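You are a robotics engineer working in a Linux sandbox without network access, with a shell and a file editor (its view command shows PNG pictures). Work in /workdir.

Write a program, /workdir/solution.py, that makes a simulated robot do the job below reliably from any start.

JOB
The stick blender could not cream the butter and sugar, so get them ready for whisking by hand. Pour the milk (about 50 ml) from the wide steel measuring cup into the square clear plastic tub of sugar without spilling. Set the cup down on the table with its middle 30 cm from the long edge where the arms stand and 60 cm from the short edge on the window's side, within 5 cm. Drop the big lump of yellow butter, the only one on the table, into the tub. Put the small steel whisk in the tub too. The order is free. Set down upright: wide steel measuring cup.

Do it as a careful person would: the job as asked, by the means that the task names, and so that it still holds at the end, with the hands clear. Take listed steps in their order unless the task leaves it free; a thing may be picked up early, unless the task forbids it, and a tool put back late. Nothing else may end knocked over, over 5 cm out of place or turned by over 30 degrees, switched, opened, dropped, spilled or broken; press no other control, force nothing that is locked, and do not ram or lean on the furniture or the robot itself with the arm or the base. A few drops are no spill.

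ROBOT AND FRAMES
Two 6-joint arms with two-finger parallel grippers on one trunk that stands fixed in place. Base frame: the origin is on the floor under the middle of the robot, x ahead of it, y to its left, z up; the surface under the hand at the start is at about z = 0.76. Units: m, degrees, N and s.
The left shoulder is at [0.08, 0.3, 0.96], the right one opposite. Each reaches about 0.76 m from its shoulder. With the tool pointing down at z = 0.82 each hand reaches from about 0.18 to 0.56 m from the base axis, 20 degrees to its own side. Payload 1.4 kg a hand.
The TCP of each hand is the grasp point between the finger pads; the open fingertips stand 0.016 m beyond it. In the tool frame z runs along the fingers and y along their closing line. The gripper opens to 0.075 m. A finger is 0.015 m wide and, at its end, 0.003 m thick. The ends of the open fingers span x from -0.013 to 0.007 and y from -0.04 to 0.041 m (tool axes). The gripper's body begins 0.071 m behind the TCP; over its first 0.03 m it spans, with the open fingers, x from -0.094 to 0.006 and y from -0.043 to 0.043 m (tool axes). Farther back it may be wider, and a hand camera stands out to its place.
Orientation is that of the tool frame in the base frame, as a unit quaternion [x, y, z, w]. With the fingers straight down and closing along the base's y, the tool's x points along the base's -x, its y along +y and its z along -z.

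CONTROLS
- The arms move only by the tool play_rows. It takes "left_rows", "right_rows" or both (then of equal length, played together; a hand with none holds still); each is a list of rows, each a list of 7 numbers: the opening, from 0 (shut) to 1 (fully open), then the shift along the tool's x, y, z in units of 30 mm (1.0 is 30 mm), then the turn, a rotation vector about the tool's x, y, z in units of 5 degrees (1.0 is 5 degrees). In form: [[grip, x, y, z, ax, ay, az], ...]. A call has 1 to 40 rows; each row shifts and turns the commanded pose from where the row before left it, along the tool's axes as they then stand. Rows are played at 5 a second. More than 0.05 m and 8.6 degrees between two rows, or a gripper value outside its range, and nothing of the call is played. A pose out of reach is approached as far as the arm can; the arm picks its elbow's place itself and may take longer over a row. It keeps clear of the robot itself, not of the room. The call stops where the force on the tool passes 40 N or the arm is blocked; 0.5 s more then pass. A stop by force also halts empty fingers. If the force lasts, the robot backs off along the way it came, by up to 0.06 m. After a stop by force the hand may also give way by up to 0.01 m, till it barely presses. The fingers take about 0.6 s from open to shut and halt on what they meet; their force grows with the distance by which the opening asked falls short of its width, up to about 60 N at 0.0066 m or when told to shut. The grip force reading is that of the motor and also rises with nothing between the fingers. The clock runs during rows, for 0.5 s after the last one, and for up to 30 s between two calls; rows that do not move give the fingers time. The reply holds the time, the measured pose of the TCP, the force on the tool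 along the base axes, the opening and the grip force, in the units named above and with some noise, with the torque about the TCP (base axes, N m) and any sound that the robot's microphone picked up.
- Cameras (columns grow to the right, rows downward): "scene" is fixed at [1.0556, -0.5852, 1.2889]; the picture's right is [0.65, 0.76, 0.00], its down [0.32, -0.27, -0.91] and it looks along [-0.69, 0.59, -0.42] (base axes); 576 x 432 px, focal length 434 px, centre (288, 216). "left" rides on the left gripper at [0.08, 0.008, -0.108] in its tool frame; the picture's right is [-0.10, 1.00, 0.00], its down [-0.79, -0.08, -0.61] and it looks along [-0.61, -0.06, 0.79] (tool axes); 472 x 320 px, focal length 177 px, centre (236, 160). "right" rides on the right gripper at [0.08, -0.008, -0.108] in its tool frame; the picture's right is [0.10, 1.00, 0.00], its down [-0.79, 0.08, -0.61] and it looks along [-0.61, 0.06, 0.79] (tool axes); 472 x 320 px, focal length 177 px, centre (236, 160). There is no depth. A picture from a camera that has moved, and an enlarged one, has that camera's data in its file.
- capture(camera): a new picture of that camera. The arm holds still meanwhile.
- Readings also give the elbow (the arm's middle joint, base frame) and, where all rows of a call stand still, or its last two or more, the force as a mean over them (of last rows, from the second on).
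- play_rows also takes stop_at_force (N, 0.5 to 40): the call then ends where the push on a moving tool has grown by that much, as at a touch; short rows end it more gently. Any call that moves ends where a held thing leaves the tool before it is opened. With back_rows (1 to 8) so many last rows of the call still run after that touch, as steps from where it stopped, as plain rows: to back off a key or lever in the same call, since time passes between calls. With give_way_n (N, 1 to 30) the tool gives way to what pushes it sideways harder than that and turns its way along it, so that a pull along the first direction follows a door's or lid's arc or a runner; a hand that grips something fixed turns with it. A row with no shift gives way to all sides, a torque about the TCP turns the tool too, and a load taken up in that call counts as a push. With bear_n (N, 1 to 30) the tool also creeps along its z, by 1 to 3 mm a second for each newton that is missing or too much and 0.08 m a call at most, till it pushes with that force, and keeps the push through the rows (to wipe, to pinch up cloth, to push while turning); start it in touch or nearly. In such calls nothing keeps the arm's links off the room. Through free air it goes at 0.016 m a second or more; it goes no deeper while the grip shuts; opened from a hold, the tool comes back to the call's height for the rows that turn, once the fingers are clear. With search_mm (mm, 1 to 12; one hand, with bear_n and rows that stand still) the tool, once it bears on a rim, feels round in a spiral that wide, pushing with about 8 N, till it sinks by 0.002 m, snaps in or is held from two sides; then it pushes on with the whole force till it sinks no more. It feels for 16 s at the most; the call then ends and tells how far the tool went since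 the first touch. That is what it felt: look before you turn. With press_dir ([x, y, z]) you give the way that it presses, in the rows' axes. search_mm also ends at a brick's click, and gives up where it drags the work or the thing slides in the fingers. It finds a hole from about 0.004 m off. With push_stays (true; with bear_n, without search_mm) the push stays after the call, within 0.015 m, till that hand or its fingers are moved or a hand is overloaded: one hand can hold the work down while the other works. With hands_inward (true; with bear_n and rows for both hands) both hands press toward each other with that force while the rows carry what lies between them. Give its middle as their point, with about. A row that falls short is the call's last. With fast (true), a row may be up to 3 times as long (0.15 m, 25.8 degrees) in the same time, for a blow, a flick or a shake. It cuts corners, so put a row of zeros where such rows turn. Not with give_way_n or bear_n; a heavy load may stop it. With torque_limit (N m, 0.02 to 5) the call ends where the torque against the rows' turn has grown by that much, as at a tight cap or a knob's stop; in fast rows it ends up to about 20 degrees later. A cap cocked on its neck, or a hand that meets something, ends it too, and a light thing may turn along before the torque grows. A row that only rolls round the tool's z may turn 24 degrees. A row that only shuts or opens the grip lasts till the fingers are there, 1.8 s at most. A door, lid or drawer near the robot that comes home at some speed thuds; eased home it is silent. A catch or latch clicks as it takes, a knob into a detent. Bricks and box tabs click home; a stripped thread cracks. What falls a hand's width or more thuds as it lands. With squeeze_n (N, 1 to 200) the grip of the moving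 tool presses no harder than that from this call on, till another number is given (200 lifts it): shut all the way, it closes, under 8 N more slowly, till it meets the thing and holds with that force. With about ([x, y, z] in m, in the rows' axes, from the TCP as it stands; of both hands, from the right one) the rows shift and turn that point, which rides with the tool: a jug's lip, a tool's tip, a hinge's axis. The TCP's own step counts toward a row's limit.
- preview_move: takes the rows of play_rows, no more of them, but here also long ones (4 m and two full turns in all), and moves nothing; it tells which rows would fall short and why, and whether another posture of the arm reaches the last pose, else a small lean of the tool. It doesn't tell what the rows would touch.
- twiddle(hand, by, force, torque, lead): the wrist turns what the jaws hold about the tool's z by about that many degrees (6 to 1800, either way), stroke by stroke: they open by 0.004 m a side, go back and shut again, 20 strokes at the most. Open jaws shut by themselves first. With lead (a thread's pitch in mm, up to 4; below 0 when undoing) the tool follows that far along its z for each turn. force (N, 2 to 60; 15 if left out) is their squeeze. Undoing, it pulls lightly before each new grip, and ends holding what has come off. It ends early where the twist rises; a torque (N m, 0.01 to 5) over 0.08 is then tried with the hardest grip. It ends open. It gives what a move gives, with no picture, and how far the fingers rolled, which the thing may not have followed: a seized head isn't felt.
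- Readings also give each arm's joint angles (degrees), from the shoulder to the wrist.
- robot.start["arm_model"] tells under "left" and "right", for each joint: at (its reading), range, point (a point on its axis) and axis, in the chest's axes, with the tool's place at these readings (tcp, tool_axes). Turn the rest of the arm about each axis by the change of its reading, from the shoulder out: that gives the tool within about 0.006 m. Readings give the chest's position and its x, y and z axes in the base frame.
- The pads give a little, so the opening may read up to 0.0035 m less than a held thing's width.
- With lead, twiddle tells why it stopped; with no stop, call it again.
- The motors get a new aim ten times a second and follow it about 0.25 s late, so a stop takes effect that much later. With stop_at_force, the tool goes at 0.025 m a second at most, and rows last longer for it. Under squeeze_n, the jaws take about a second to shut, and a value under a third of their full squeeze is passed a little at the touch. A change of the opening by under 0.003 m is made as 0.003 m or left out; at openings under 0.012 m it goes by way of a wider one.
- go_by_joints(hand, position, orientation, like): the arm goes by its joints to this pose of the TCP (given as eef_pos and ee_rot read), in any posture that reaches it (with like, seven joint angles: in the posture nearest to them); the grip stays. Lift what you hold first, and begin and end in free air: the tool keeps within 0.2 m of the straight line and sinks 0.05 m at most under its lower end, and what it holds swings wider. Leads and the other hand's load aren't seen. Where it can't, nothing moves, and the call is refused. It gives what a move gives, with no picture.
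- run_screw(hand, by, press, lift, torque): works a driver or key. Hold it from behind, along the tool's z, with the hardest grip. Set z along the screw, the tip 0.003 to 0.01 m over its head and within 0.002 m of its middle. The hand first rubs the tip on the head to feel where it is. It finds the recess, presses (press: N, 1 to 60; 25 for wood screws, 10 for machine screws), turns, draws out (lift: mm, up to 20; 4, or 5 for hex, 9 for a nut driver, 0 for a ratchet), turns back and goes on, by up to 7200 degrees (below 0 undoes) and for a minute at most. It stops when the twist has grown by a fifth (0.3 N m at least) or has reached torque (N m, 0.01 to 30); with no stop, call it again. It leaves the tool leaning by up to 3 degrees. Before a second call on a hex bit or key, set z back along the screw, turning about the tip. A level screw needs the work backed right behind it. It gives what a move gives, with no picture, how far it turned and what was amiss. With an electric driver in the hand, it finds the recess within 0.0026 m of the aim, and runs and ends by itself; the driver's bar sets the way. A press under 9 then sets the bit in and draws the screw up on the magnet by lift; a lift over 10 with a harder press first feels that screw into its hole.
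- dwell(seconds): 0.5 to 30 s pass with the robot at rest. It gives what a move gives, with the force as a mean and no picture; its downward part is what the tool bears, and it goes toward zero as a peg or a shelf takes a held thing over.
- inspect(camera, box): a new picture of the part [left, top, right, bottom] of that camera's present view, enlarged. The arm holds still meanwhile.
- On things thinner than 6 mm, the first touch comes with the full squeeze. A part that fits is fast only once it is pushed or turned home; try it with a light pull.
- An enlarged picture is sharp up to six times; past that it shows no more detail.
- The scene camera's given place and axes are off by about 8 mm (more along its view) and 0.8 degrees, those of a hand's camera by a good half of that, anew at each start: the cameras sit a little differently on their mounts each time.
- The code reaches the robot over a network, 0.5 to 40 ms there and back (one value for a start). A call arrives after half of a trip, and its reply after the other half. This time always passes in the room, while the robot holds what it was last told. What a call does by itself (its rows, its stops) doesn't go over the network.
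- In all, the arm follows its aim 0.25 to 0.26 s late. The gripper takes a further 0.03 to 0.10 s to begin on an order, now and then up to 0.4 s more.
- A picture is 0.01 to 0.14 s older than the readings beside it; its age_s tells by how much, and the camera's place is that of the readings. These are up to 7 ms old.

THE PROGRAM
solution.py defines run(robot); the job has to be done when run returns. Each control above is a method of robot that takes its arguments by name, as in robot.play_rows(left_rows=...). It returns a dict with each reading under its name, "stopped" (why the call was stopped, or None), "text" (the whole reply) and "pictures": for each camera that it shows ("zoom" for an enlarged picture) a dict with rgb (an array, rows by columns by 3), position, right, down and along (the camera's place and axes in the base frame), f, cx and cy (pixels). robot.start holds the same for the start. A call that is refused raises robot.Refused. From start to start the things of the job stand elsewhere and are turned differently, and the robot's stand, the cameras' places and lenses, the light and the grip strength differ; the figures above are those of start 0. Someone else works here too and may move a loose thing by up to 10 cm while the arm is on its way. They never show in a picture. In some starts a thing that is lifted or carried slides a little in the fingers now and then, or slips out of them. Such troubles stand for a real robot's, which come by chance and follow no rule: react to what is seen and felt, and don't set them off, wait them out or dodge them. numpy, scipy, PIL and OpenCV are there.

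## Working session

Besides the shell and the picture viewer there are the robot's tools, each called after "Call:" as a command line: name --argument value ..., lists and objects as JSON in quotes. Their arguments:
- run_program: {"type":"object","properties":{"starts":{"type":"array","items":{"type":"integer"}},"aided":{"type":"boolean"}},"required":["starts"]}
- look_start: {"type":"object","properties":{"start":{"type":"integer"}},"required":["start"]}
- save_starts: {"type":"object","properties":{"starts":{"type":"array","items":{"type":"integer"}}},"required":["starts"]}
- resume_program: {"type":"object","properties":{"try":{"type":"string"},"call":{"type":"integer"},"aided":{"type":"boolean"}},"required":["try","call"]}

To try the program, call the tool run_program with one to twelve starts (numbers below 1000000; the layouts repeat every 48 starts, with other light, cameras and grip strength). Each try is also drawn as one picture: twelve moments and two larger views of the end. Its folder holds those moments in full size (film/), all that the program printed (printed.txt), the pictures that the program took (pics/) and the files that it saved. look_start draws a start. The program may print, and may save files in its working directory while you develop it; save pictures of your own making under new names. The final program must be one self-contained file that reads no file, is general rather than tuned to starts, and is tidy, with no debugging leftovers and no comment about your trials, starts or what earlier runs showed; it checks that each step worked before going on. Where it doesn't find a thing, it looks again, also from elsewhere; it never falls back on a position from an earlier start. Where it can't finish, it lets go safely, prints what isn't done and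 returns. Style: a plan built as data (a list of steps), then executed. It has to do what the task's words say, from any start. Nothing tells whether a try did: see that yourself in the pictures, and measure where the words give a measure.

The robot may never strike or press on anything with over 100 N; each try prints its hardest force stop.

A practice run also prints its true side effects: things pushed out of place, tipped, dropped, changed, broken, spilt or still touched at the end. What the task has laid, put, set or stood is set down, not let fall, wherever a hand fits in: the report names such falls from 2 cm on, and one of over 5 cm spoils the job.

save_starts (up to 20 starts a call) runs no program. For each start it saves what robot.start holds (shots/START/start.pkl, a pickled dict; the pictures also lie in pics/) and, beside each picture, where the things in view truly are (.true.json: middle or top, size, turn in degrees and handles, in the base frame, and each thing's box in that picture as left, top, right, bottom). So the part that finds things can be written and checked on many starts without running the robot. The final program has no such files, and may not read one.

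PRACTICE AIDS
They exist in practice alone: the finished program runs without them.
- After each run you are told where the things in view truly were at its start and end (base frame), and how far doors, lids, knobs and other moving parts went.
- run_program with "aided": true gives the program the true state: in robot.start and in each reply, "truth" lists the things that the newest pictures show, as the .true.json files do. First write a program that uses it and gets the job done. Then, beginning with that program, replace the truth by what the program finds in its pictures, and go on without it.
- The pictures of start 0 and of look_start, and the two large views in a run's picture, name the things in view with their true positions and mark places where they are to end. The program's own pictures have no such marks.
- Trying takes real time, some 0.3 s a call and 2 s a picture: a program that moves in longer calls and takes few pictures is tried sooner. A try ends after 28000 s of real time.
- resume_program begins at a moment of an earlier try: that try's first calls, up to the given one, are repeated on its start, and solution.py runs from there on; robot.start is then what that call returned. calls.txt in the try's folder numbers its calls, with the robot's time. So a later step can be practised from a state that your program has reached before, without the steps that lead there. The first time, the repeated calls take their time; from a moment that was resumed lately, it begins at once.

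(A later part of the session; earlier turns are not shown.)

```bash
cd /workdir && cat src/c_planning.py src/d_motion.py
```

```text
# ---------------------------------------------------------------- planning
# Poses are rated by their ease: 1 where joints and surroundings leave plenty of room,
# 0 where they leave none.

AMPLE_DEGREES, AMPLE_ROOM, ENOUGH = 20.0, 0.03, 0.2
SIGHT = {"butter": ((0, 0, 0.025), 0.25, 13), "cup": ((0.01, 0, 0.04), 0.26, 10), "whisk": ((0, 0, 0.012), 0.29, 20)}
PARK = {side: shift(0.31, 0.38 * OUTWARD[side], 1.05) @ pointing(-38 * OUTWARD[side], 44) for side in SIDES}

Hold = namedtuple("Hold", "pose liking opening width serves")
Grip = namedtuple("Grip", "side hold relay")


class Room:
    """What stands on the table, and how much room it leaves to the arms."""

    def __init__(self):
        self.things = {}
        self.clutter = None
        self.edge = None
        self.goal = None
        self.butter_in_tub = None
        self.parked = {side: arm_balls(side, joints_for(side, PARK[side])[0], FULL_OPENING) for side in SIDES}

    def distance(self, points, skip=()):
        """From points to the nearest thing other than the table top."""
        nearest = np.hypot(np.maximum(0, points[..., 0] - 0.17), np.maximum(0, points[..., 2] - 0.9))
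        if self.clutter is not None:
            nearest = np.minimum(nearest, self.clutter.distance(points))
        for name, pose in self.things.items():
            if name in skip:
                continue
            if name == "tub":
                nearest = np.minimum(nearest, tub_distance(pose, points))
                continue
            close = np.linalg.norm(points - place_of(pose), axis=-1) < 0.22
            offsets = points[close][:, None] - apply(pose, BALLS[name][:, :3])
            apart = (np.sqrt(np.einsum("ijk,ijk->ij", offsets, offsets)) - BALLS[name][:, 3]).min(-1)
            nearest[close] = np.minimum(nearest[close], apart)
        return nearest

    def clearance(self, side, joints, opening, skip=(), load=None, lifted=False):
        """The room round an arm in postures (n, 6); load holds a carried thing's balls in the tool frame."""
        centres, radii = arm_balls(side, joints, opening)
        over_table = centres[..., 2] - TABLE - radii + 0.008
        room = over_table[:, 0 if lifted else 4:].min(-1)
        if load is not None:
            carried = apply(arm_frames(side, joints)[-1], load[:, :3])
            room = np.minimum(room, (self.distance(carried, skip) - load[:, 3]).min(-1) + 0.008)
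            if lifted:
                room = np.minimum(room, (carried[..., 2] - TABLE - load[:, 3]).min(-1) + 0.008)
        others, sizes = self.parked[OTHER[side]]
        to_other = np.linalg.norm(centres[:, -12:, None] - others[-12:], axis=-1) - sizes[-12:] - radii[-12:, None]
        return np.minimum.reduce([room, (self.distance(centres, skip) - radii).min(-1), to_other.min((1, 2)) - 0.02])

    def ease(self, side, tools, opening, skip=(), load=None):
        joints, spare = joints_for(side, tools.reshape(-1, 4, 4))
        ease = np.minimum(spare / AMPLE_DEGREES, 1.0)
        usable = np.flatnonzero(ease > 0)
        for first in range(0, len(usable), 2000):
            chunk = usable[first:first + 2000]
            ease[chunk] = np.minimum(ease[chunk], self.clearance(side, joints[chunk], opening, skip, load) / AMPLE_ROOM)
        return ease.reshape(tools.shape[:-2])

    def way_ease(self, side, ways, opening, skip=(), load=None):
        """The least ease along each way (..., poses, 4, 4); a jump of the joints rules a way out."""
        joints, spare = joints_for(side, ways)
        ease = np.minimum(spare.min(-1) / AMPLE_DEGREES, 1.0)
        ease[np.abs(np.diff(joints, axis=-2)).max((-1, -2)) > 90] = -1.0
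        usable = ease > 0
        ease[usable] = self.ease(side, ways[usable], opening, skip, load).min(-1)
        return ease


def load_of(name, hold):
    """The balls of a held thing in the tool frame."""
    return np.c_[apply(inverse(hold), BALLS[name][:, :3]), BALLS[name][:, 3]]


def holds_for(name):
    """The ways to hold a thing."""
    def family(poses, liking, opening, width, serves=True):
        return [Hold(pose, like, opening, width, serves) for pose, like in zip(poses, liking)]

    if name == "cup":
        lean, flip = mesh([-45, -30, -15, 0, 15, 30, 45, 52, 58, 64], [0, 180])
        poses = shift(*(SLEEVE_FOOT + SLEEVE_TOP) / 2) @ pointing(180, lean) @ turn("z", flip) @ shift(0.006, 0, 0.004)
        holds = family(poses, 1 - np.abs(lean - 45) / 250, 0.05, 0.014)
        azimuth, lean = mesh([-40, -20, 0, 20, 40, 145, 160, 180, 200, 215], [0, 15, 28, 40])
        poses = shift(z=0.024) @ pointing(azimuth, lean) @ shift(x=0.005)
        hand, handle = hand_balls(FULL_OPENING), BALLS["cup"][-4:]
        apart = np.linalg.norm(apply(poses, hand[:, :3])[:, :, None] - handle[:, :3], axis=-1)
        clear = (apart - hand[:, 3:] - handle[:, 3]).min((1, 2)) > 0.006
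        return holds + family(poses[clear], 0.55 - lean[clear] / 400, FULL_OPENING, 2 * CUP_RADIUS, False)
    if name == "whisk":
        lean, flip, roll = mesh([-40, -30, -20, -10, 0, 10, 20, 30, 40], [0, 180], [-24, -12, 0, 12, 24])
        poses = shift(-0.07, 0, 0.011) @ turn("x", roll) @ pointing(0, lean) @ turn("z", flip) @ shift(0.003, 0, -0.006)
        return family(poses, 1 - np.abs(lean) / 400 - np.abs(roll) / 100, 0.045, 0.014)
    azimuth, lean, roll = mesh(np.arange(0, 360, 90), [-30, -15, 0, 15, 30, 40], [-15, 0, 15])
    poses = shift(z=0.024) @ turn("z", azimuth) @ turn("x", roll) @ pointing(0, lean) @ shift(x=0.005)
    return family(poses, 1 - np.abs(lean) / 200 - np.abs(roll) / 100 - 0.25 * (azimuth % 180 > 0), FULL_OPENING, 0.04)


def look_pose(name, thing, hold):
    """The tool, turned as for the grasp, where its camera has the thing in clear view."""
    point, distance, angle = SIGHT[name]
    in_tool = apply(inverse(hold), [point])[0]
    wanted = CAMERA_IN_TOOL + distance * turn("y", -angle)[:3, 2]
    return thing @ hold @ shift(*(in_tool - wanted))


def vantage(room, side, point, nearest):
    """A tool pose from which the hand's camera looks down on a point, or None."""
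    heading = np.degrees(np.arctan2(*(point - arm_base(side))[1::-1]))
    swing, lean, distance = mesh([-40, -20, 0, 20, 40], np.arange(-10, 60, 10), nearest + np.array([0, 0.04, 0.09, 0.16]))
    in_tool = CAMERA_IN_TOOL + distance[:, None] * turn("y", -12)[:3, 2]
    tools = shift(*point) @ pointing(heading + swing, lean) @ shift(*-in_tool.T)
    ease = room.ease(side, tools, FULL_OPENING)
    best = np.argmax(np.minimum(ease, 0.6) - lean / 200 - 2 * distance - np.abs(swing) / 1000)
    return tools[best] if ease[best] > ENOUGH else None


def grasp_ease(room, side, name, things, hold):
    """The ease of looking at, grasping and lifting a thing at each of its poses."""
    grasp, look = things @ hold.pose, look_pose(name, things, hold.pose)
    ways = np.stack([look, grasp @ shift(z=-0.04), grasp, shift(z=0.06) @ grasp], -3)
    return room.way_ease(side, ways, hold.opening, skip=[name])


def pour_poses(tub, handle, lip, tilt):
    """The cup, tilted over the tub's middle at the rim's point that lies `lip` round from the handle."""
    clear = TUB_HEIGHT + 0.04 + 0.8 * CUP_HEIGHT * np.maximum(np.cos(np.radians(tilt)), 0)
    return (shift(*place_of(tub)) @ turn("z", handle + lip) @ shift(-0.012, 0, clear) @ turn("y", tilt)
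            @ shift(-CUP_RADIUS, 0, -CUP_HEIGHT) @ turn("z", -lip))


FULL_TILT = 115.0


def best_pour(room, side, hold):
    """(ease, handle azimuth, lip angle) of the easiest pour."""
    handle, lip = mesh(np.arange(0, 360, 8), [-130, -115, -100, -85, 85, 100, 115, 130])
    ways = pour_poses(room.things["tub"], handle[:, None], lip[:, None], np.linspace(0, FULL_TILT, 7)) @ hold
    ease = room.way_ease(side, ways, 0.014, skip=["cup"])
    best = np.argmax(ease + joints_for(side, ways)[1].min(-1) / 400)
    return ease[best], handle[best], lip[best]


def best_stand(room, side, hold):
    """(ease, pose) for the cup at its goal, giving way a little to anything that stands there."""
    yaw, dx, dy = mesh(np.arange(0, 360, 10), [-0.02, 0, 0.02], [-0.02, 0, 0.02])
    stands = on_table(room.goal[0] + dx, room.goal[1] + dy, yaw) @ shift(x=-0.01)
    tools = stands @ hold
    ways = np.stack([shift(z=0.1) @ tools, tools, tools @ shift(z=-0.06)], -3)
    ease = room.way_ease(side, ways, 0.05, skip=["cup"], load=load_of("cup", hold))
    best = np.argmax(np.minimum(ease, 0.5) - 10 * np.hypot(dx, dy) + joints_for(side, ways)[1].min(-1) / 400)
    return ease[best], stands[best]


def best_drop(room, side, hold):
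    """(ease, tool pose) for letting the butter go in the tub's mouth."""
    tub = room.things["tub"]
    heading = np.degrees(np.arctan2(*(place_of(tub) - arm_base(side))[1::-1]))
    azimuth, lean, height = mesh(heading + np.array([-20, 0, 20]), np.arange(20, 90, 10), [0.025, 0.04, 0.055])
    middle = apply(inverse(hold), [(0, 0, 0.026)])[0]
    tools = shift(*place_of(tub)) @ shift(z=TUB_HEIGHT + height) @ pointing(azimuth, lean) @ shift(*-middle)
    ways = np.stack([shift(z=0.04) @ tools, tools], -3)
    ease = room.way_ease(side, ways, 0.055, skip=["butter"])
    best = np.argmax(np.minimum(ease, 0.8) - 4 * height - lean / 1000 - np.abs(azimuth - heading) / 1000)
    return ease[best], tools[best]


WHISK_RISE = 0.148


def best_insertion(room, side, hold):
    """(ease, tool pose) for the whisk with its wires on the sugar and its handle leaning to the rim."""
    tub = room.things["tub"]
    azimuth, lean, spin = mesh(np.arange(0, 360, 15), [14, 22, 28], np.arange(0, 360, 15))
    bulbs = shift(*place_of(tub)) @ turn("z", azimuth) @ shift(0.018, 0, 0.012 + 0.023)
    tools = bulbs @ turn("y", 90 - lean) @ turn("x", spin) @ turn("y", 4.4) @ shift(*-WHISK_BULB) @ hold
    ways = np.stack([shift(z=WHISK_RISE) @ tools, tools, tools @ shift(z=-0.04)], -3)
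    ease = room.way_ease(side, ways, 0.035, skip=["whisk"])
    merit = ease - np.abs(lean - 22) / 100
    if room.butter_in_tub is not None:
        merit += 8 * np.linalg.norm(place_of(bulbs)[:, :2] - room.butter_in_tub[:2], axis=-1) * (ease > ENOUGH)
    best = np.argmax(merit + joints_for(side, ways)[1].min(-1) / 400)
    return ease[best], tools[best]


USES = {"pour": best_pour, "stand": best_stand, "drop": best_drop, "insert": best_insertion}


def free_spots(room, name, here):
    """Poses on the near part of the table where a thing can be set down to be grasped anew."""
    x, y, yaw = mesh(room.edge + np.array([0.08, 0.14, 0.2, 0.26]), np.arange(-0.36, 0.37, 0.08), np.arange(0, 360, 30))
    spots = np.concatenate([on_table(x, y, yaw), here @ turn("z", np.arange(30, 360, 30))])
    balls = BALLS[name]
    centres = apply(spots, balls[:, :3])
    apart = (room.distance(centres, skip=[name]) - balls[:, 3]).min(-1)
    return spots[(apart > 0.04) & ((centres[..., 0] - balls[:, 3]).min(-1) > room.edge + 0.03)]


def plan_grip(room, name, uses):
    """Which hand takes a thing how; relay is where to set it down first if no hold serves its uses."""
    options = [(side, hold) for side in SIDES for hold in holds_for(name)]
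    here = room.things[name]
    liking = np.array([hold.liking for _, hold in options])
    now = np.array([grasp_ease(room, side, name, here[None], hold)[0] for side, hold in options])
    serves = np.array([min(USES[use](room, side, hold.pose)[0] for use in uses)
                       if hold.serves and (ease > 0 or hold.liking > 0.89) else -1.0
                       for ease, (side, hold) in zip(now, options)])

    def merit(ease):
        return np.where(ease > ENOUGH, np.minimum(ease, 0.7), ease - 3)

    direct = merit(np.minimum(now, serves)) + liking
    best = np.argmax(direct)
    if min(now[best], serves[best]) > 1.5 * ENOUGH:
        return Grip(*options[best], None)

    spots = free_spots(room, name, here)
    firsts, finals = np.flatnonzero(now > ENOUGH), np.flatnonzero(serves > 1.5 * ENOUGH)
    there = {k: grasp_ease(room, options[k][0], name, spots, options[k][1]) for k in {*firsts, *finals}}
    worth = np.full(len(spots), -9.0)
    for k in finals:
        worth = np.maximum(worth, merit(np.minimum(there[k], serves[k])) + liking[k])
    handy = np.hypot(spots[:, 0, 3] - room.edge - 0.12, np.abs(spots[:, 1, 3]) - 0.15)
    worth = np.where(worth > 0, worth + 1, -5 * handy)
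    worth -= 0.6 * np.linalg.norm(place_of(spots) - place_of(here), axis=-1)
    worth -= np.abs(wrap(yaw_of(spots) - yaw_of(here))) / 1500
    relays = np.array([merit(np.minimum(now[k], there[k])) + liking[k] + worth for k in firsts])
    if relays.size and relays.max() > (2 if direct[best] > 0 else 0):
        k, spot = np.unravel_index(np.argmax(relays), relays.shape)
        return Grip(*options[firsts[k]], spots[spot])
    if direct[best] > 0:
        return Grip(*options[best], None)
    raise Trouble(f"no hand can take the {name} where it is")


def joint_way(side, start, end):
    """Tool poses on the way on which all joints turn evenly."""
    first, last = joints_for(side, start)[0], joints_for(side, end)[0]
    count = int(np.abs(last - first).max() / 4) + 2
    return arm_frames(side, np.linspace(first, last, count))[-1]


def free_way(room, side, start, end, opening, load=None):
    """A way of the tool from start to end that keeps clear of everything."""
    def rated(stops):
        way = np.concatenate([joint_way(side, a, b) for a, b in zip(stops, stops[1:])])
        clear = room.clearance(side, joints_for(side, way)[0], opening, load=load, lifted=True)
        travelled = np.r_[0, np.cumsum(np.linalg.norm(np.diff(place_of(way), axis=0), axis=-1))]
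        wanted = np.minimum(0.035, np.minimum(clear[0] + travelled / 6, clear[-1] + (travelled[-1] - travelled) / 6))
        return np.maximum(wanted - clear - 0.002, 0).max(), travelled[-1], way

    lack, _, way = rated([start, end])
    if lack == 0:
        return way

    def eased(pose):
        joints = joints_for(side, pose)[0]
        poses = [pose, shift(z=0.06) @ pose, pose @ shift(z=-0.06)]
        poses += [arm_frames(side, joints - [0, rise, 0, 0, 0, 0])[-1] for rise in (12, 28)]
        return [p for p in poses if p is pose or joints_for(side, p)[1] > 2]

    ways = [rated([start, a, b, end]) for a in eased(start) for b in eased(end)]
    ways += [rated([start, a, PARK[side], b, end]) for a in eased(start)[::2] for b in eased(end)[::2]]
    lack, _, way = min(ways, key=lambda w: 100 * w[0] + w[1])
    if lack > 0.02:
        raise Trouble("no clear way for the hand")
    return way


def level_way(room, name, side, hold, start, end, lowest):
    """A way of the tool on which a held thing keeps upright: up, across round the arm's base, down."""
    def polar(pose):
        x, y, _ = place_of(pose) - arm_base(side)
        return np.array([np.hypot(x, y), np.degrees(np.arctan2(y, x)), yaw_of(pose), pose[2, 3]])

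    first, last = polar(start), polar(end)
    heights = TABLE + np.array([lowest, 0.07, 0.12, TUB_HEIGHT + 0.03])
    leave, arrive, pull, extra = (v[:, None] for v in mesh(
        np.unique(np.maximum(heights, first[3])), np.unique(np.maximum(heights, last[3])), [0, 0.05, 0.1], [0, -360, 360]))
    t = np.linspace(0, 1, 25)
    radius = first[0] + t * (last[0] - first[0]) - pull * np.sin(np.pi * t)
    angle = first[1] + t * (last[1] - first[1])
    yaw = first[2] + t * (wrap(last[2] - first[2]) + extra)
    top = np.maximum(leave, arrive)
    height = top - (top - leave) * np.maximum(0, 1 - 2 * t) - (top - arrive) * np.maximum(0, 2 * t - 1)
    across = shift(*arm_base(side)[:2], height) @ turn("z", angle) @ shift(x=radius) @ turn("z", yaw - angle)
    ease = room.way_ease(side, across @ hold, 0.02, [name], load_of(name, hold))
    best = np.argmax(np.minimum(ease, 0.7) - (top + (leave + arrive) / 4 + pull + np.abs(extra) / 1000)[:, 0])
    if ease[best] < 0.05:
        raise Trouble(f"no level way for the {name}")
    return np.concatenate([across[best], [end]]) @ hold


# ---------------------------------------------------------------- moving

Pace = namedtuple("Pace", "step angle")
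BRISK, STEADY, GENTLE, CREEP = Pace(0.04, 7.0), Pace(0.025, 5.0), Pace(0.014, 3.5), Pace(0.006, 2.0)


class Hand:
    """One arm with its gripper: what it was told (aim) and what it reads (tool, width)."""

    def __init__(self, robot, side):
        self.robot, self.side = robot, side
        self.read(robot.start)
        self.aim = self.tool
        self.opening = FULL_OPENING

    def read(self, reply):
        self.tool = shift(*reply[f"{self.side}_eef_pos"])
        self.tool[:3, :3] = Rotation.from_quat(reply[f"{self.side}_ee_rot"]).as_matrix()
        self.width, self.joints = reply[f"{self.side}_width"], reply[f"{self.side}_joint angles"]

    def play(self, poses, **options):
        """Plays one row for each pose; returns why the call fell short, or None."""
        rows = []
        for pose in poses:
            step = inverse(self.aim) @ pose
            spin = Rotation.from_matrix(step[:3, :3]).as_rotvec(degrees=True)
            rows.append([float(v) for v in (self.opening / FULL_OPENING, *place_of(step) / 0.03, *spin / 5)])
            self.aim = pose
        try:
            reply = self.robot.play_rows(**{f"{self.side}_rows": rows}, **options)
        except self.robot.Refused as refusal:
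            self.rest()
            return str(refusal)
        self.read(reply)
        problem = reply["stopped"] or next((key for key in reply if "out of reach" in key), None)
        if reply["stopped"] and "force" in problem:
            self.aim = self.tool
        elif problem:
            self.rest()
        return problem

    def rest(self):
        """Makes the pose at which the tool stands its commanded pose."""
        self.aim = self.tool
        orientation = Rotation.from_matrix(self.tool[:3, :3]).as_quat().tolist()
        with suppress(self.robot.Refused):
            self.read(self.robot.go_by_joints(hand=self.side, position=place_of(self.tool).tolist(),
                                              orientation=orientation, like=list(self.joints)))

    def follow(self, way, pace, **options):
        """Goes through the poses, starting and stopping softly; returns why it fell short, or None."""
        way = [self.aim, *way]
        lengths = [max(d / pace.step, a / pace.angle) + 1e-9 for d, a in map(gap, way, way[1:])]
        marks = np.r_[0, np.cumsum(lengths)]
        calls = int(marks[-1] / 35) + 1
        share = marks[-1] / calls
        count = int(share) + 3
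        speeds = np.minimum(np.minimum(np.arange(1, count + 1), np.arange(count, 0, -1)) / 3, 1)
        for call in range(calls):
            at = np.interp(share * (call + np.cumsum(speeds) / speeds.sum()), marks, np.arange(len(way)))
            legs = np.minimum(at.astype(int), len(way) - 2)
            problem = self.play([between(way[k], way[k + 1], [t - k])[0] for k, t in zip(legs, at)], **options)
            if problem:
                return problem
        return None

    def move(self, way, pace, **options):
        problem = self.follow(way, pace, **options)
        if problem:
            raise Trouble(f"the {self.side} hand stopped: {problem}")

    def settle(self, target, within=0.0015):
        """Makes up for the soft joints' lag."""
        for _ in range(2):
            miss = place_of(target) - place_of(self.tool)
            if not within < np.linalg.norm(miss) < 0.025:
                return
            self.move([shift(*miss) @ self.aim], CREEP)

    def touch_down(self, lowest):
        """Sinks step by step till the tool stops following or has come down to a height; returns its extra lag."""
        free_lag = np.clip(self.tool[2, 3] - self.aim[2, 3], -0.005, 0.005)
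        extra = 0.0
        while extra < 0.008 and self.tool[2, 3] > lowest + 0.002 and self.aim[2, 3] > lowest - 0.02:
            if self.play([shift(z=-0.003) @ self.aim, shift(z=-0.007) @ self.aim], stop_at_force=15):
                return 0.0
            extra = self.tool[2, 3] - self.aim[2, 3] - free_lag
        return extra

    def set_fingers(self, opening, **options):
        self.opening = opening
        self.play([self.aim] * 2, **options)
```

```bash
cd /workdir && cat src/e_job.py
```

```text
# ---------------------------------------------------------------- the job

GOAL_FROM_CORNER = np.array([0.30, -0.60])
SQUEEZE = {"butter": 6, "cup": 35, "whisk": 35}
GRIP_WIDTHS = {"butter": (0.022, 0.068), "cup": (0.008, 0.066), "whisk": (0.008, 0.024)}
ANYWHERE = on_table(0.5, 0.0), 0.7

# Where a hand looks from: x, y to its own side, z, azimuth to its own side, lean.
LOOKOUTS = [(0.28, 0.2, 1.0, 0, 4), (0.44, 0.16, 1.07, -10, 24)]
WINDOW_LOOKOUT = shift(0.36, 0.52, 1.05) @ pointing(25, 20)
OTHER_LOOKOUTS = [(0.33, 0.06, 1.02, -35, 14), (0.48, 0.33, 1.02, -35, 30), (0.36, 0.42, 1.0, 10, 8)]

Held = namedtuple("Held", "name hand pose opening")


def lookouts(side, table):
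    sign = OUTWARD[side]
    return [shift(x, sign * y, z) @ pointing(sign * azimuth, lean) for x, y, z, azimuth, lean in table] + [PARK[side]]


def consensus(sightings, doubted):
    """The pose on which most cameras agree, from (camera, sighting) pairs."""
    cameras = np.array([camera for camera, _ in sightings])
    poses = np.array([grounded(seen) for _, seen in sightings])
    ranges = np.array([np.linalg.norm(seen.eye - place_of(seen.pose)) for _, seen in sightings])
    merits = np.array([seen.score - 0.8 * seen.look.least for _, seen in sightings])
    for place in doubted:
        merits[np.linalg.norm(place_of(poses) - place, axis=-1) < 0.04] /= 5
    agree = np.linalg.norm(place_of(poses)[:, None] - place_of(poses), axis=-1) < 0.08
    group = agree[np.argmax(agree @ merits)]
    weights = group * merits / np.where(cameras == "scene", 0.4, ranges) ** 2
    weights /= np.sqrt((1.0 * group) @ (cameras[:, None] == cameras)).clip(1)
    return on_table(*np.average(place_of(poses), 0, weights)[:2], yaw_of(poses[np.argmax(group * merits / ranges)]))


class Job:
    def __init__(self, robot):
        self.robot = robot
        self.hands = {side: Hand(robot, side) for side in SIDES}
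        self.eyes = Eyes(robot, self.hands)
        self.room = Room()
        self.held = None
        self.tub_seen = {}
        self.doubted = {name: [] for name in LOOKS}
        self.dry_sugar = None
        self.poured = False

    # ---- getting about

    def go(self, hand, tool):
        load = load_of(self.held.name, self.held.pose) if self.held and self.held.hand is hand else None
        if max(gap(hand.aim, tool)) > 1e-3:
            way = free_way(self.room, hand.side, hand.aim, tool, max(hand.width, hand.opening), load=load)
            hand.move(way, BRISK if load is None else STEADY)

    def park(self, *sides):
        for side in sides or SIDES:
            if not (self.held and self.held.hand.side == side):
                self.go(self.hands[side], PARK[side])

    def look_down_on(self, side, point, distance):
        """A picture of a point from above, or None where the hand can't get there."""
        tool = vantage(self.room, side, point, distance)
        if tool is None:
            return None
        self.park(OTHER[side])
        self.go(self.hands[side], tool)
        return self.eyes.view(side)

    # ---- finding

    def find(self, names):
        """Looks for things from several places, and from more while one is missing; returns the hands' views."""
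        sightings, views = {name: [] for name in names}, []

        def look_for_all(camera):
            view = self.eyes.view(camera)
            for name in names:
                seen = self.eyes.sight(camera, view, name, *ANYWHERE)
                if seen and not self.lies_in_tub(name, seen, sightings.get("tub")):
                    sightings[name].append((camera, seen))
            return view

        for table in (LOOKOUTS, OTHER_LOOKOUTS):
            for side in sorted(SIDES, key=lambda side: -gap(self.hands[side].aim, PARK[side])[0]):
                for tool in lookouts(side, table):
                    self.go(self.hands[side], tool)
                    views.append(look_for_all(side))
            look_for_all("scene")
            if all(len(found) > 1 for found in sightings.values()):
                break
        for name, found in sightings.items():
            if found:
                self.room.things[name] = consensus(found, self.doubted[name])
        return views

    def lies_in_tub(self, name, seen, tub_sightings):
        """Whether a sighting falls where the tub is, whose walls look much like steel."""
        tub = consensus(tub_sightings, []) if tub_sightings else self.room.things.get("tub")
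        return name != "tub" and tub is not None and gap(tub, grounded(seen))[0] < 0.05

    def survey(self):
        room, views = self.room, self.find(list(LOOKS))
        if "tub" not in room.things:
            raise Trouble("the tub was not found")
        for camera in ("scene", *SIDES):
            seen = self.eyes.sight(camera, self.eyes.view(camera), "tub", room.things["tub"], 0.055)
            if seen and (camera == "scene" or seen.score > 0.65):
                self.tub_seen[camera] = seen
        self.go(self.hands["left"], WINDOW_LOOKOUT)
        views.append(self.eyes.view("left"))
        backs = [table_edge(view, (0.42, view.eye[1]), (-1, 0), 0.3, 0.4) for view in views]
        backs = [back for back in backs if back is not None]
        side = table_edge(views[-1], (0.5, 0.5), (0, 1), 0.45, 0.35)
        if not backs or side is None:
            raise Trouble("the table's edges were not found")
        room.edge = -np.median(backs)
        room.clutter = Clutter(views, room)
        room.goal = np.array([room.edge, side]) + GOAL_FROM_CORNER

    def measure_corner(self):
        """Takes the table's corner again from close by, where the camera's aim matters least."""
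        x, y = self.room.goal - GOAL_FROM_CORNER
        view = self.look_down_on("left", np.array([x + 0.02, y - 0.02, TABLE]), 0.19)
        if view:
            back = table_edge(view, (x + 0.05, y - 0.1), (-1, 0), 0.1, 0.16)
            side = table_edge(view, (x + 0.12, y - 0.05), (0, 1), 0.1, 0.2)
            self.room.goal = np.array([x if back is None else (x - back) / 2, y if side is None else side]) + GOAL_FROM_CORNER

    def watchers(self):
        """The cameras that stand where they stood when they first saw the tub."""
        return [camera for camera in self.tub_seen if camera == "scene" or gap(self.hands[camera].aim, PARK[camera])[0] < 1e-3]

    def follow_tub(self):
        """Keeps the tub's pose up to date; returns whether it has moved."""
        for camera in self.watchers():
            known, view = self.tub_seen[camera], self.eyes.view(camera)
            before = grounded(known)
            stayed = max([fit.score for fit in search(view, known.look, before, 0.007, 8, 1)
                          if gap(grounded(fit), before)[0] < 0.018], default=0)
            if stayed > 0.85 * known.score:
                return False
            seen = self.eyes.sight(camera, view, "tub", before, 0.14)
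            if seen and seen.score > max(stayed + 0.05, 0.62 * known.score if camera == "scene" else 0.65):
                step = place_of(grounded(seen)) - place_of(before)
                if np.linalg.norm(step) < 0.018:
                    return False
                self.move_tub(step, yaw_of(seen.pose) - yaw_of(before))
                return True
        return False

    def move_tub(self, step, angle):
        def moved(pose):
            return shift(*step) @ pose @ turn("z", angle)

        self.room.things["tub"] = moved(self.room.things["tub"])
        self.tub_seen = {camera: seen._replace(pose=moved(grounded(seen))) for camera, seen in self.tub_seen.items()}
        self.room.butter_in_tub = None

    def require_tub_in_place(self):
        if self.follow_tub():
            raise Trouble("the tub has been moved")

    def views_of_tub(self):
        """For each camera that has it in sight, an enlarged picture of the tub and its place there."""
        self.follow_tub()
        views = {}
        for camera in self.watchers():
            known = self.tub_seen[camera]
            view = self.eyes.enlarge(camera, self.eyes.view(camera), place_of(known.pose) + [0, 0, 0.11], 0.15)
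            fits = search(view, known.look, known.pose, 0.007, 8, 1)
            if fits and fits[0].score > 0.6 * known.score:
                views[camera] = view, place_of(fits[0].pose)
        return views

    # ---- taking and setting down

    def take(self, name, uses):
        """Ends with the thing held in a way that serves its uses."""
        checked = None
        for _ in range(8):
            if self.held:
                side, pose = self.held.hand.side, self.held.pose
                if self.held.name == name and all(USES[use](self.room, side, pose)[0] > ENOUGH / 2 for use in uses):
                    return
                self.put_aside()
            if name not in self.room.things:
                self.find([name])
            if name not in self.room.things:
                raise Trouble(f"the {name} was not found")
            grip = plan_grip(self.room, name, uses)
            hand = self.hands[grip.side]
            self.park(OTHER[grip.side])
            seen = self.look_at(hand, name, grip.hold)
            if seen is None:
                continue
            thing = self.close_in(hand, name, grip.hold, seen, checked is not None and gap(checked, seen.pose)[0] < 0.01)
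            checked = seen.pose
            if thing is not None and self.grasp(hand, name, grip.hold, thing):
                if grip.relay is None:
                    return
                self.set_down(grip.relay)
        raise Trouble(f"the {name} could not be taken")

    def look_at(self, hand, name, hold):
        """Sights a thing with the hand turned as for the grasp; None if the grasp has to be planned anew."""
        expected = self.room.things[name]
        hand.opening = hold.opening
        self.go(hand, look_pose(name, expected, hold.pose))
        seen = self.eyes.sight(hand.side, self.eyes.view(hand.side), name, expected, 0.17)
        if seen is None:
            self.doubted[name].append(place_of(self.room.things.pop(name)))
            return None
        found = self.room.things[name] = on_table(*place_of(seen.pose)[:2], yaw_of(seen.pose))
        distance, angle = gap(expected, found)
        if distance > 0.03 or angle > 15 or grasp_ease(self.room, hand.side, name, found[None], hold)[0] < 0:
            return None
        return seen

    def close_in(self, hand, name, hold, seen, trusted):
        """Sights the thing again from just before the grasp; returns its pose, or None if it has gone."""
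        start, thing = hand.aim, grounded(seen) if name == "whisk" else seen.pose
        near = thing @ hold.pose @ shift(z=-0.045)
        hand.move([near], STEADY)
        hand.settle(near)
        view = self.eyes.view(hand.side)
        fit = next(iter(search(view, seen.look, thing, 0.015, 6, 3)), seen._replace(score=0))
        rivals = [rival.score for rival in search(view, seen.look, thing, 0.13) if gap(rival.pose, fit.pose)[0] > 0.03]
        if fit.score > max(0.65 * seen.score, max(rivals, default=0) - 0.03) and gap(fit.pose, thing)[0] < 0.03:
            return grounded(fit) if name == "whisk" else fit.pose
        if trusted:
            return thing
        hand.move([start], STEADY)
        return None

    def grasp(self, hand, name, hold, thing):
        """Grasps and lifts a thing; returns whether it is in the hand."""
        tool, feel = thing @ hold.pose, 0.012 * (name == "whisk")
        hand.move([tool @ shift(z=-0.035)], GENTLE)
        hand.settle(tool @ shift(z=-0.035))
        lag = shift(*(place_of(hand.aim) - place_of(hand.tool)))
        if not hand.follow([shift(z=feel / 2) @ lag @ tool], CREEP, stop_at_force=15) and feel:
            hand.touch_down(tool[2, 3] - feel)
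        hand.set_fingers(0, squeeze_n=SQUEEZE[name])
        least, most = GRIP_WIDTHS[name]
        if least < hand.width < most and gap(hand.tool, tool)[0] < 0.025:
            lying, low = on_table(*place_of(thing)[:2], yaw_of(thing)), hand.tool
            self.held = Held(name, hand, inverse(lying) @ low, hold.opening)
            if not hand.follow([shift(z=0.045) @ low], CREEP) and hand.width > least:
                del self.room.things[name]
                return True
            if hand.width > least:
                hand.touch_down(low[2, 3])
        self.let_go(hand, hold.opening)
        return False

    def let_go(self, hand, opening):
        hand.set_fingers(opening)
        self.held = None
        hand.follow([hand.aim @ shift(z=-0.07)], GENTLE)

    def lower(self, tool, doubt):
        """Lowers the held thing till it bears, which is due at a tool pose, give or take the doubt."""
        name, hand = self.held[:2]
        lag = place_of(hand.aim) - place_of(hand.tool)
        hand.move([shift(lag[0], lag[1], doubt) @ tool], CREEP)
        extra = hand.touch_down(tool[2, 3] - 0.015)
        if hand.width < GRIP_WIDTHS[name][0]:
            raise Trouble(f"the {name} slipped out")
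        if extra > 0.004:
            hand.play([shift(z=extra - 0.002) @ hand.aim])

    def set_down(self, spot):
        name, hand, pose, opening = self.held
        start, above = hand.aim @ inverse(pose), shift(z=0.035) @ spot
        if name == "cup" or start[2, 2] > 0.98:
            hand.move(level_way(self.room, name, hand.side, pose, start, above, 0.05), GENTLE)
        else:
            self.go(hand, above @ pose)
        hand.settle(above @ pose, within=0.004)
        self.lower(spot @ pose, 0.008)
        self.room.things[name] = spot
        self.let_go(hand, opening)

    def put_aside(self):
        """Sets the held thing down on the nearest free spot."""
        name, hand, pose, opening = self.held
        now = hand.aim @ inverse(pose)
        spots = free_spots(self.room, name, on_table(*place_of(now)[:2], yaw_of(now)))
        ease = grasp_ease(self.room, hand.side, name, spots, Hold(pose, 1, opening, 0, False))
        effort = np.linalg.norm(place_of(spots) - place_of(now), axis=-1) + np.abs(wrap(yaw_of(spots) - yaw_of(now))) / 1000
        if ease.max(initial=0) <= 0:
            raise Trouble(f"there is no room to set the {name} down")
        self.set_down(spots[np.argmax(np.minimum(ease, 0.6) - effort)])

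    def recover(self):
        """After a mishap: if the held thing is gone, the hand opens and the thing is looked for anew."""
        if self.held:
            name, hand = self.held[:2]
            hand.set_fingers(0)
            if hand.width < GRIP_WIDTHS[name][0]:
                hand.set_fingers(self.held.opening)
                self.held = None
                hand.follow([shift(z=0.05) @ hand.aim], GENTLE)

    # ---- at the tub

    def choose(self, use):
        self.follow_tub()
        ease, *choice = USES[use](self.room, self.held.hand.side, self.held.pose)
        if ease <= 0:
            raise Trouble(f"the {self.held.name} can't be brought to the tub in this hold")
        return choice

    def drop_butter(self):
        hand = self.held.hand
        tool, = self.choose("drop")
        self.go(hand, shift(z=0.04) @ tool)
        self.require_tub_in_place()
        hand.move([tool], GENTLE)
        hand.settle(tool, within=0.004)
        self.require_tub_in_place()
        hand.set_fingers(min(hand.width + 0.025, FULL_OPENING))
        self.held = None
        hand.move([shift(z=0.04) @ tool], GENTLE)
        self.park()

    def pour_milk(self):
        _, hand, pose, _ = self.held
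        handle, lip = self.choose("pour")
        self.dry_sugar = self.dry_sugar or self.sugar_whiteness()

        def tilted(tilt):
            return pour_poses(self.room.things["tub"], handle, lip, tilt) @ pose

        above = shift(z=0.015) @ tilted(0) @ inverse(pose)
        hand.move(level_way(self.room, "cup", hand.side, pose, hand.aim @ inverse(pose), above, 0.05), GENTLE)
        self.require_tub_in_place()
        hand.move([tilted(0)], GENTLE)
        hand.settle(tilted(0), within=0.004)
        self.require_tub_in_place()
        tilt = 0
        try:
            for further in (15, 50, 85, FULL_TILT):
                lag = shift(*(place_of(hand.aim) - place_of(tilted(tilt))))
                hand.move(lag @ tilted(np.linspace(tilt, further, 8)), CREEP)
                tilt = further
                hand.settle(tilted(tilt), within=0.008)
            self.robot.dwell(seconds=3)
            self.poured = True
        finally:
            hand.follow([*tilted(np.linspace(tilt, 0, 20)), above @ pose], STEADY)

    def stand_cup(self):
        ease, spot = best_stand(self.room, self.held.hand.side, self.held.pose)
        if ease <= 0:
            raise Trouble("the cup can't be brought to its place in this hold")
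        self.set_down(spot)

    def insert_whisk(self):
        _, hand, pose, _ = self.held
        tool, = self.choose("insert")
        above = shift(z=WHISK_RISE) @ tool
        self.go(hand, above)
        hand.settle(above, within=0.004)
        self.require_tub_in_place()
        try:
            hand.move([shift(z=0.06) @ tool], GENTLE)
            hand.settle(shift(z=0.06) @ tool, within=0.004)
            self.require_tub_in_place()
            self.lower(tool, 0.035)
        except Trouble:
            hand.follow([above], GENTLE)
            raise
        self.room.things["leaning whisk"] = hand.tool @ inverse(pose)
        self.let_go(hand, 0.04)
        self.park()

    # ---- checks

    def knows_the_table(self):
        return self.room.goal is not None and bool(self.tub_seen)

    def butter_is_in_tub(self):
        """Whether the cameras agree on a yellow spot low in the tub."""
        x, y, z = mesh(np.arange(-0.03, 0.031, 0.005), np.arange(-0.03, 0.031, 0.005), [0.035, 0.045])
        spots = np.c_[x, y, z]
        shown = [view.at(view.cue("yellow", 2), place + spots) for view, place in self.views_of_tub().values()]
        if not shown:
            return False
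        evidence = np.mean(shown, 0)
        if evidence.max() < 0.6:
            return False
        self.room.butter_in_tub = place_of(self.room.things["tub"]) + np.average(spots, 0, evidence ** 6)
        return True

    def sugar_whiteness(self):
        """For each camera, how bright the sugar is beside the table round the tub."""
        sugar = np.concatenate([rounded_square(0.04, z, 40)[0] for z in (0.006, 0.012, 0.02)])
        table = rounded_square(0.08, 0, 80)[0]
        return {camera: np.percentile(view.at(view.rgb[..., 1], place + sugar), 60)
                / (np.median(view.at(view.rgb[..., 1], place + table)) + 1)
                for camera, (view, place) in self.views_of_tub().items()}

    def milk_is_in_tub(self):
        """Milk turns the sugar white."""
        if not self.poured:
            return False
        now = self.sugar_whiteness()
        return any(now[camera] > 1.08 * dry for camera, dry in self.dry_sugar.items() if camera in now)

    def cup_is_at_goal(self):
        if self.held and self.held.name == "cup":
            return False
        goal = on_table(*self.room.goal)
        for side in SIDES:
            view = self.look_down_on(side, place_of(goal) + [0, 0, CUP_HEIGHT], 0.26)
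            seen = view and self.eyes.sight(side, view, "cup", goal, 0.15)
            if seen:
                cup = self.room.things["cup"] = on_table(*place_of(seen.pose)[:2], yaw_of(seen.pose))
                return gap(cup @ shift(x=0.01), goal)[0] < 0.04
        return False

    def whisk_is_in_tub(self):
        """Whether the cameras agree on a whisk that stands in the tub and leans on its rim."""
        x, y, z, azimuth, lean = mesh(*[np.arange(-0.024, 0.025, 0.008)] * 2, [0.04, 0.06, 0.08],
                                      np.arange(0, 360, 10), np.arange(10, 46, 5))
        poses = shift(x, y, z) @ turn("z", azimuth) @ turn("y", 94.4 - lean) @ shift(*-WHISK_BULB)
        scores = [agreement(view, LEANING_WHISK, shift(*place) @ poses, 0.003) for view, place in self.views_of_tub().values()]
        if scores and np.mean(scores, 0).max() > LEANING_WHISK.least:
            return True
        self.room.things.pop("leaning whisk", None)
        return False

    def hands_are_clear(self):
        return self.held is None and all(gap(hand.tool, PARK[side])[0] < 0.05 for side, hand in self.hands.items())

    def clear_hands(self):
        if self.held:
            self.put_aside()
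        self.park()


# ---------------------------------------------------------------- the plan

Step = namedtuple("Step", "what actions check vital", defaults=[False])
PLAN = [
    Step("find the things and the table's edges",
         [(Job.survey,), (Job.measure_corner,)], Job.knows_the_table, vital=True),
    Step("drop the butter into the tub",
         [(Job.take, "butter", ["drop"]), (Job.drop_butter,)], Job.butter_is_in_tub),
    Step("pour the milk into the tub",
         [(Job.take, "cup", ["pour", "stand"]), (Job.pour_milk,)], Job.milk_is_in_tub),
    Step("set the cup down at its place",
         [(Job.take, "cup", ["stand"]), (Job.stand_cup,)], Job.cup_is_at_goal),
    Step("put the whisk into the tub",
         [(Job.take, "whisk", ["insert"]), (Job.insert_whisk,)], Job.whisk_is_in_tub),
    Step("take the hands clear",
         [(Job.clear_hands,)], Job.hands_are_clear),
]
ATTEMPTS = 4


def carry_out(job, step):
    """Does a step till its check holds; returns whether it does."""
    for _ in range(ATTEMPTS):
        try:
            try:
                for action, *arguments in step.actions:
                    action(job, *arguments)
            except Trouble as trouble:
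                print(f"{step.what}: {trouble}")
                job.recover()
                if job.held:
                    continue
                job.park()
            if step.check(job):
                return True
        except Trouble as trouble:
            print(f"{step.what}: {trouble}")
    return False


def run(robot):
    job, undone = Job(robot), []
    for index, step in enumerate(PLAN):
        if not carry_out(job, step):
            undone += PLAN[index:] if step.vital else [step]
            if step.vital:
                break
    for step in undone:
        print(f"Not done: {step.what}")
    if not undone:
        print("All done.")
```

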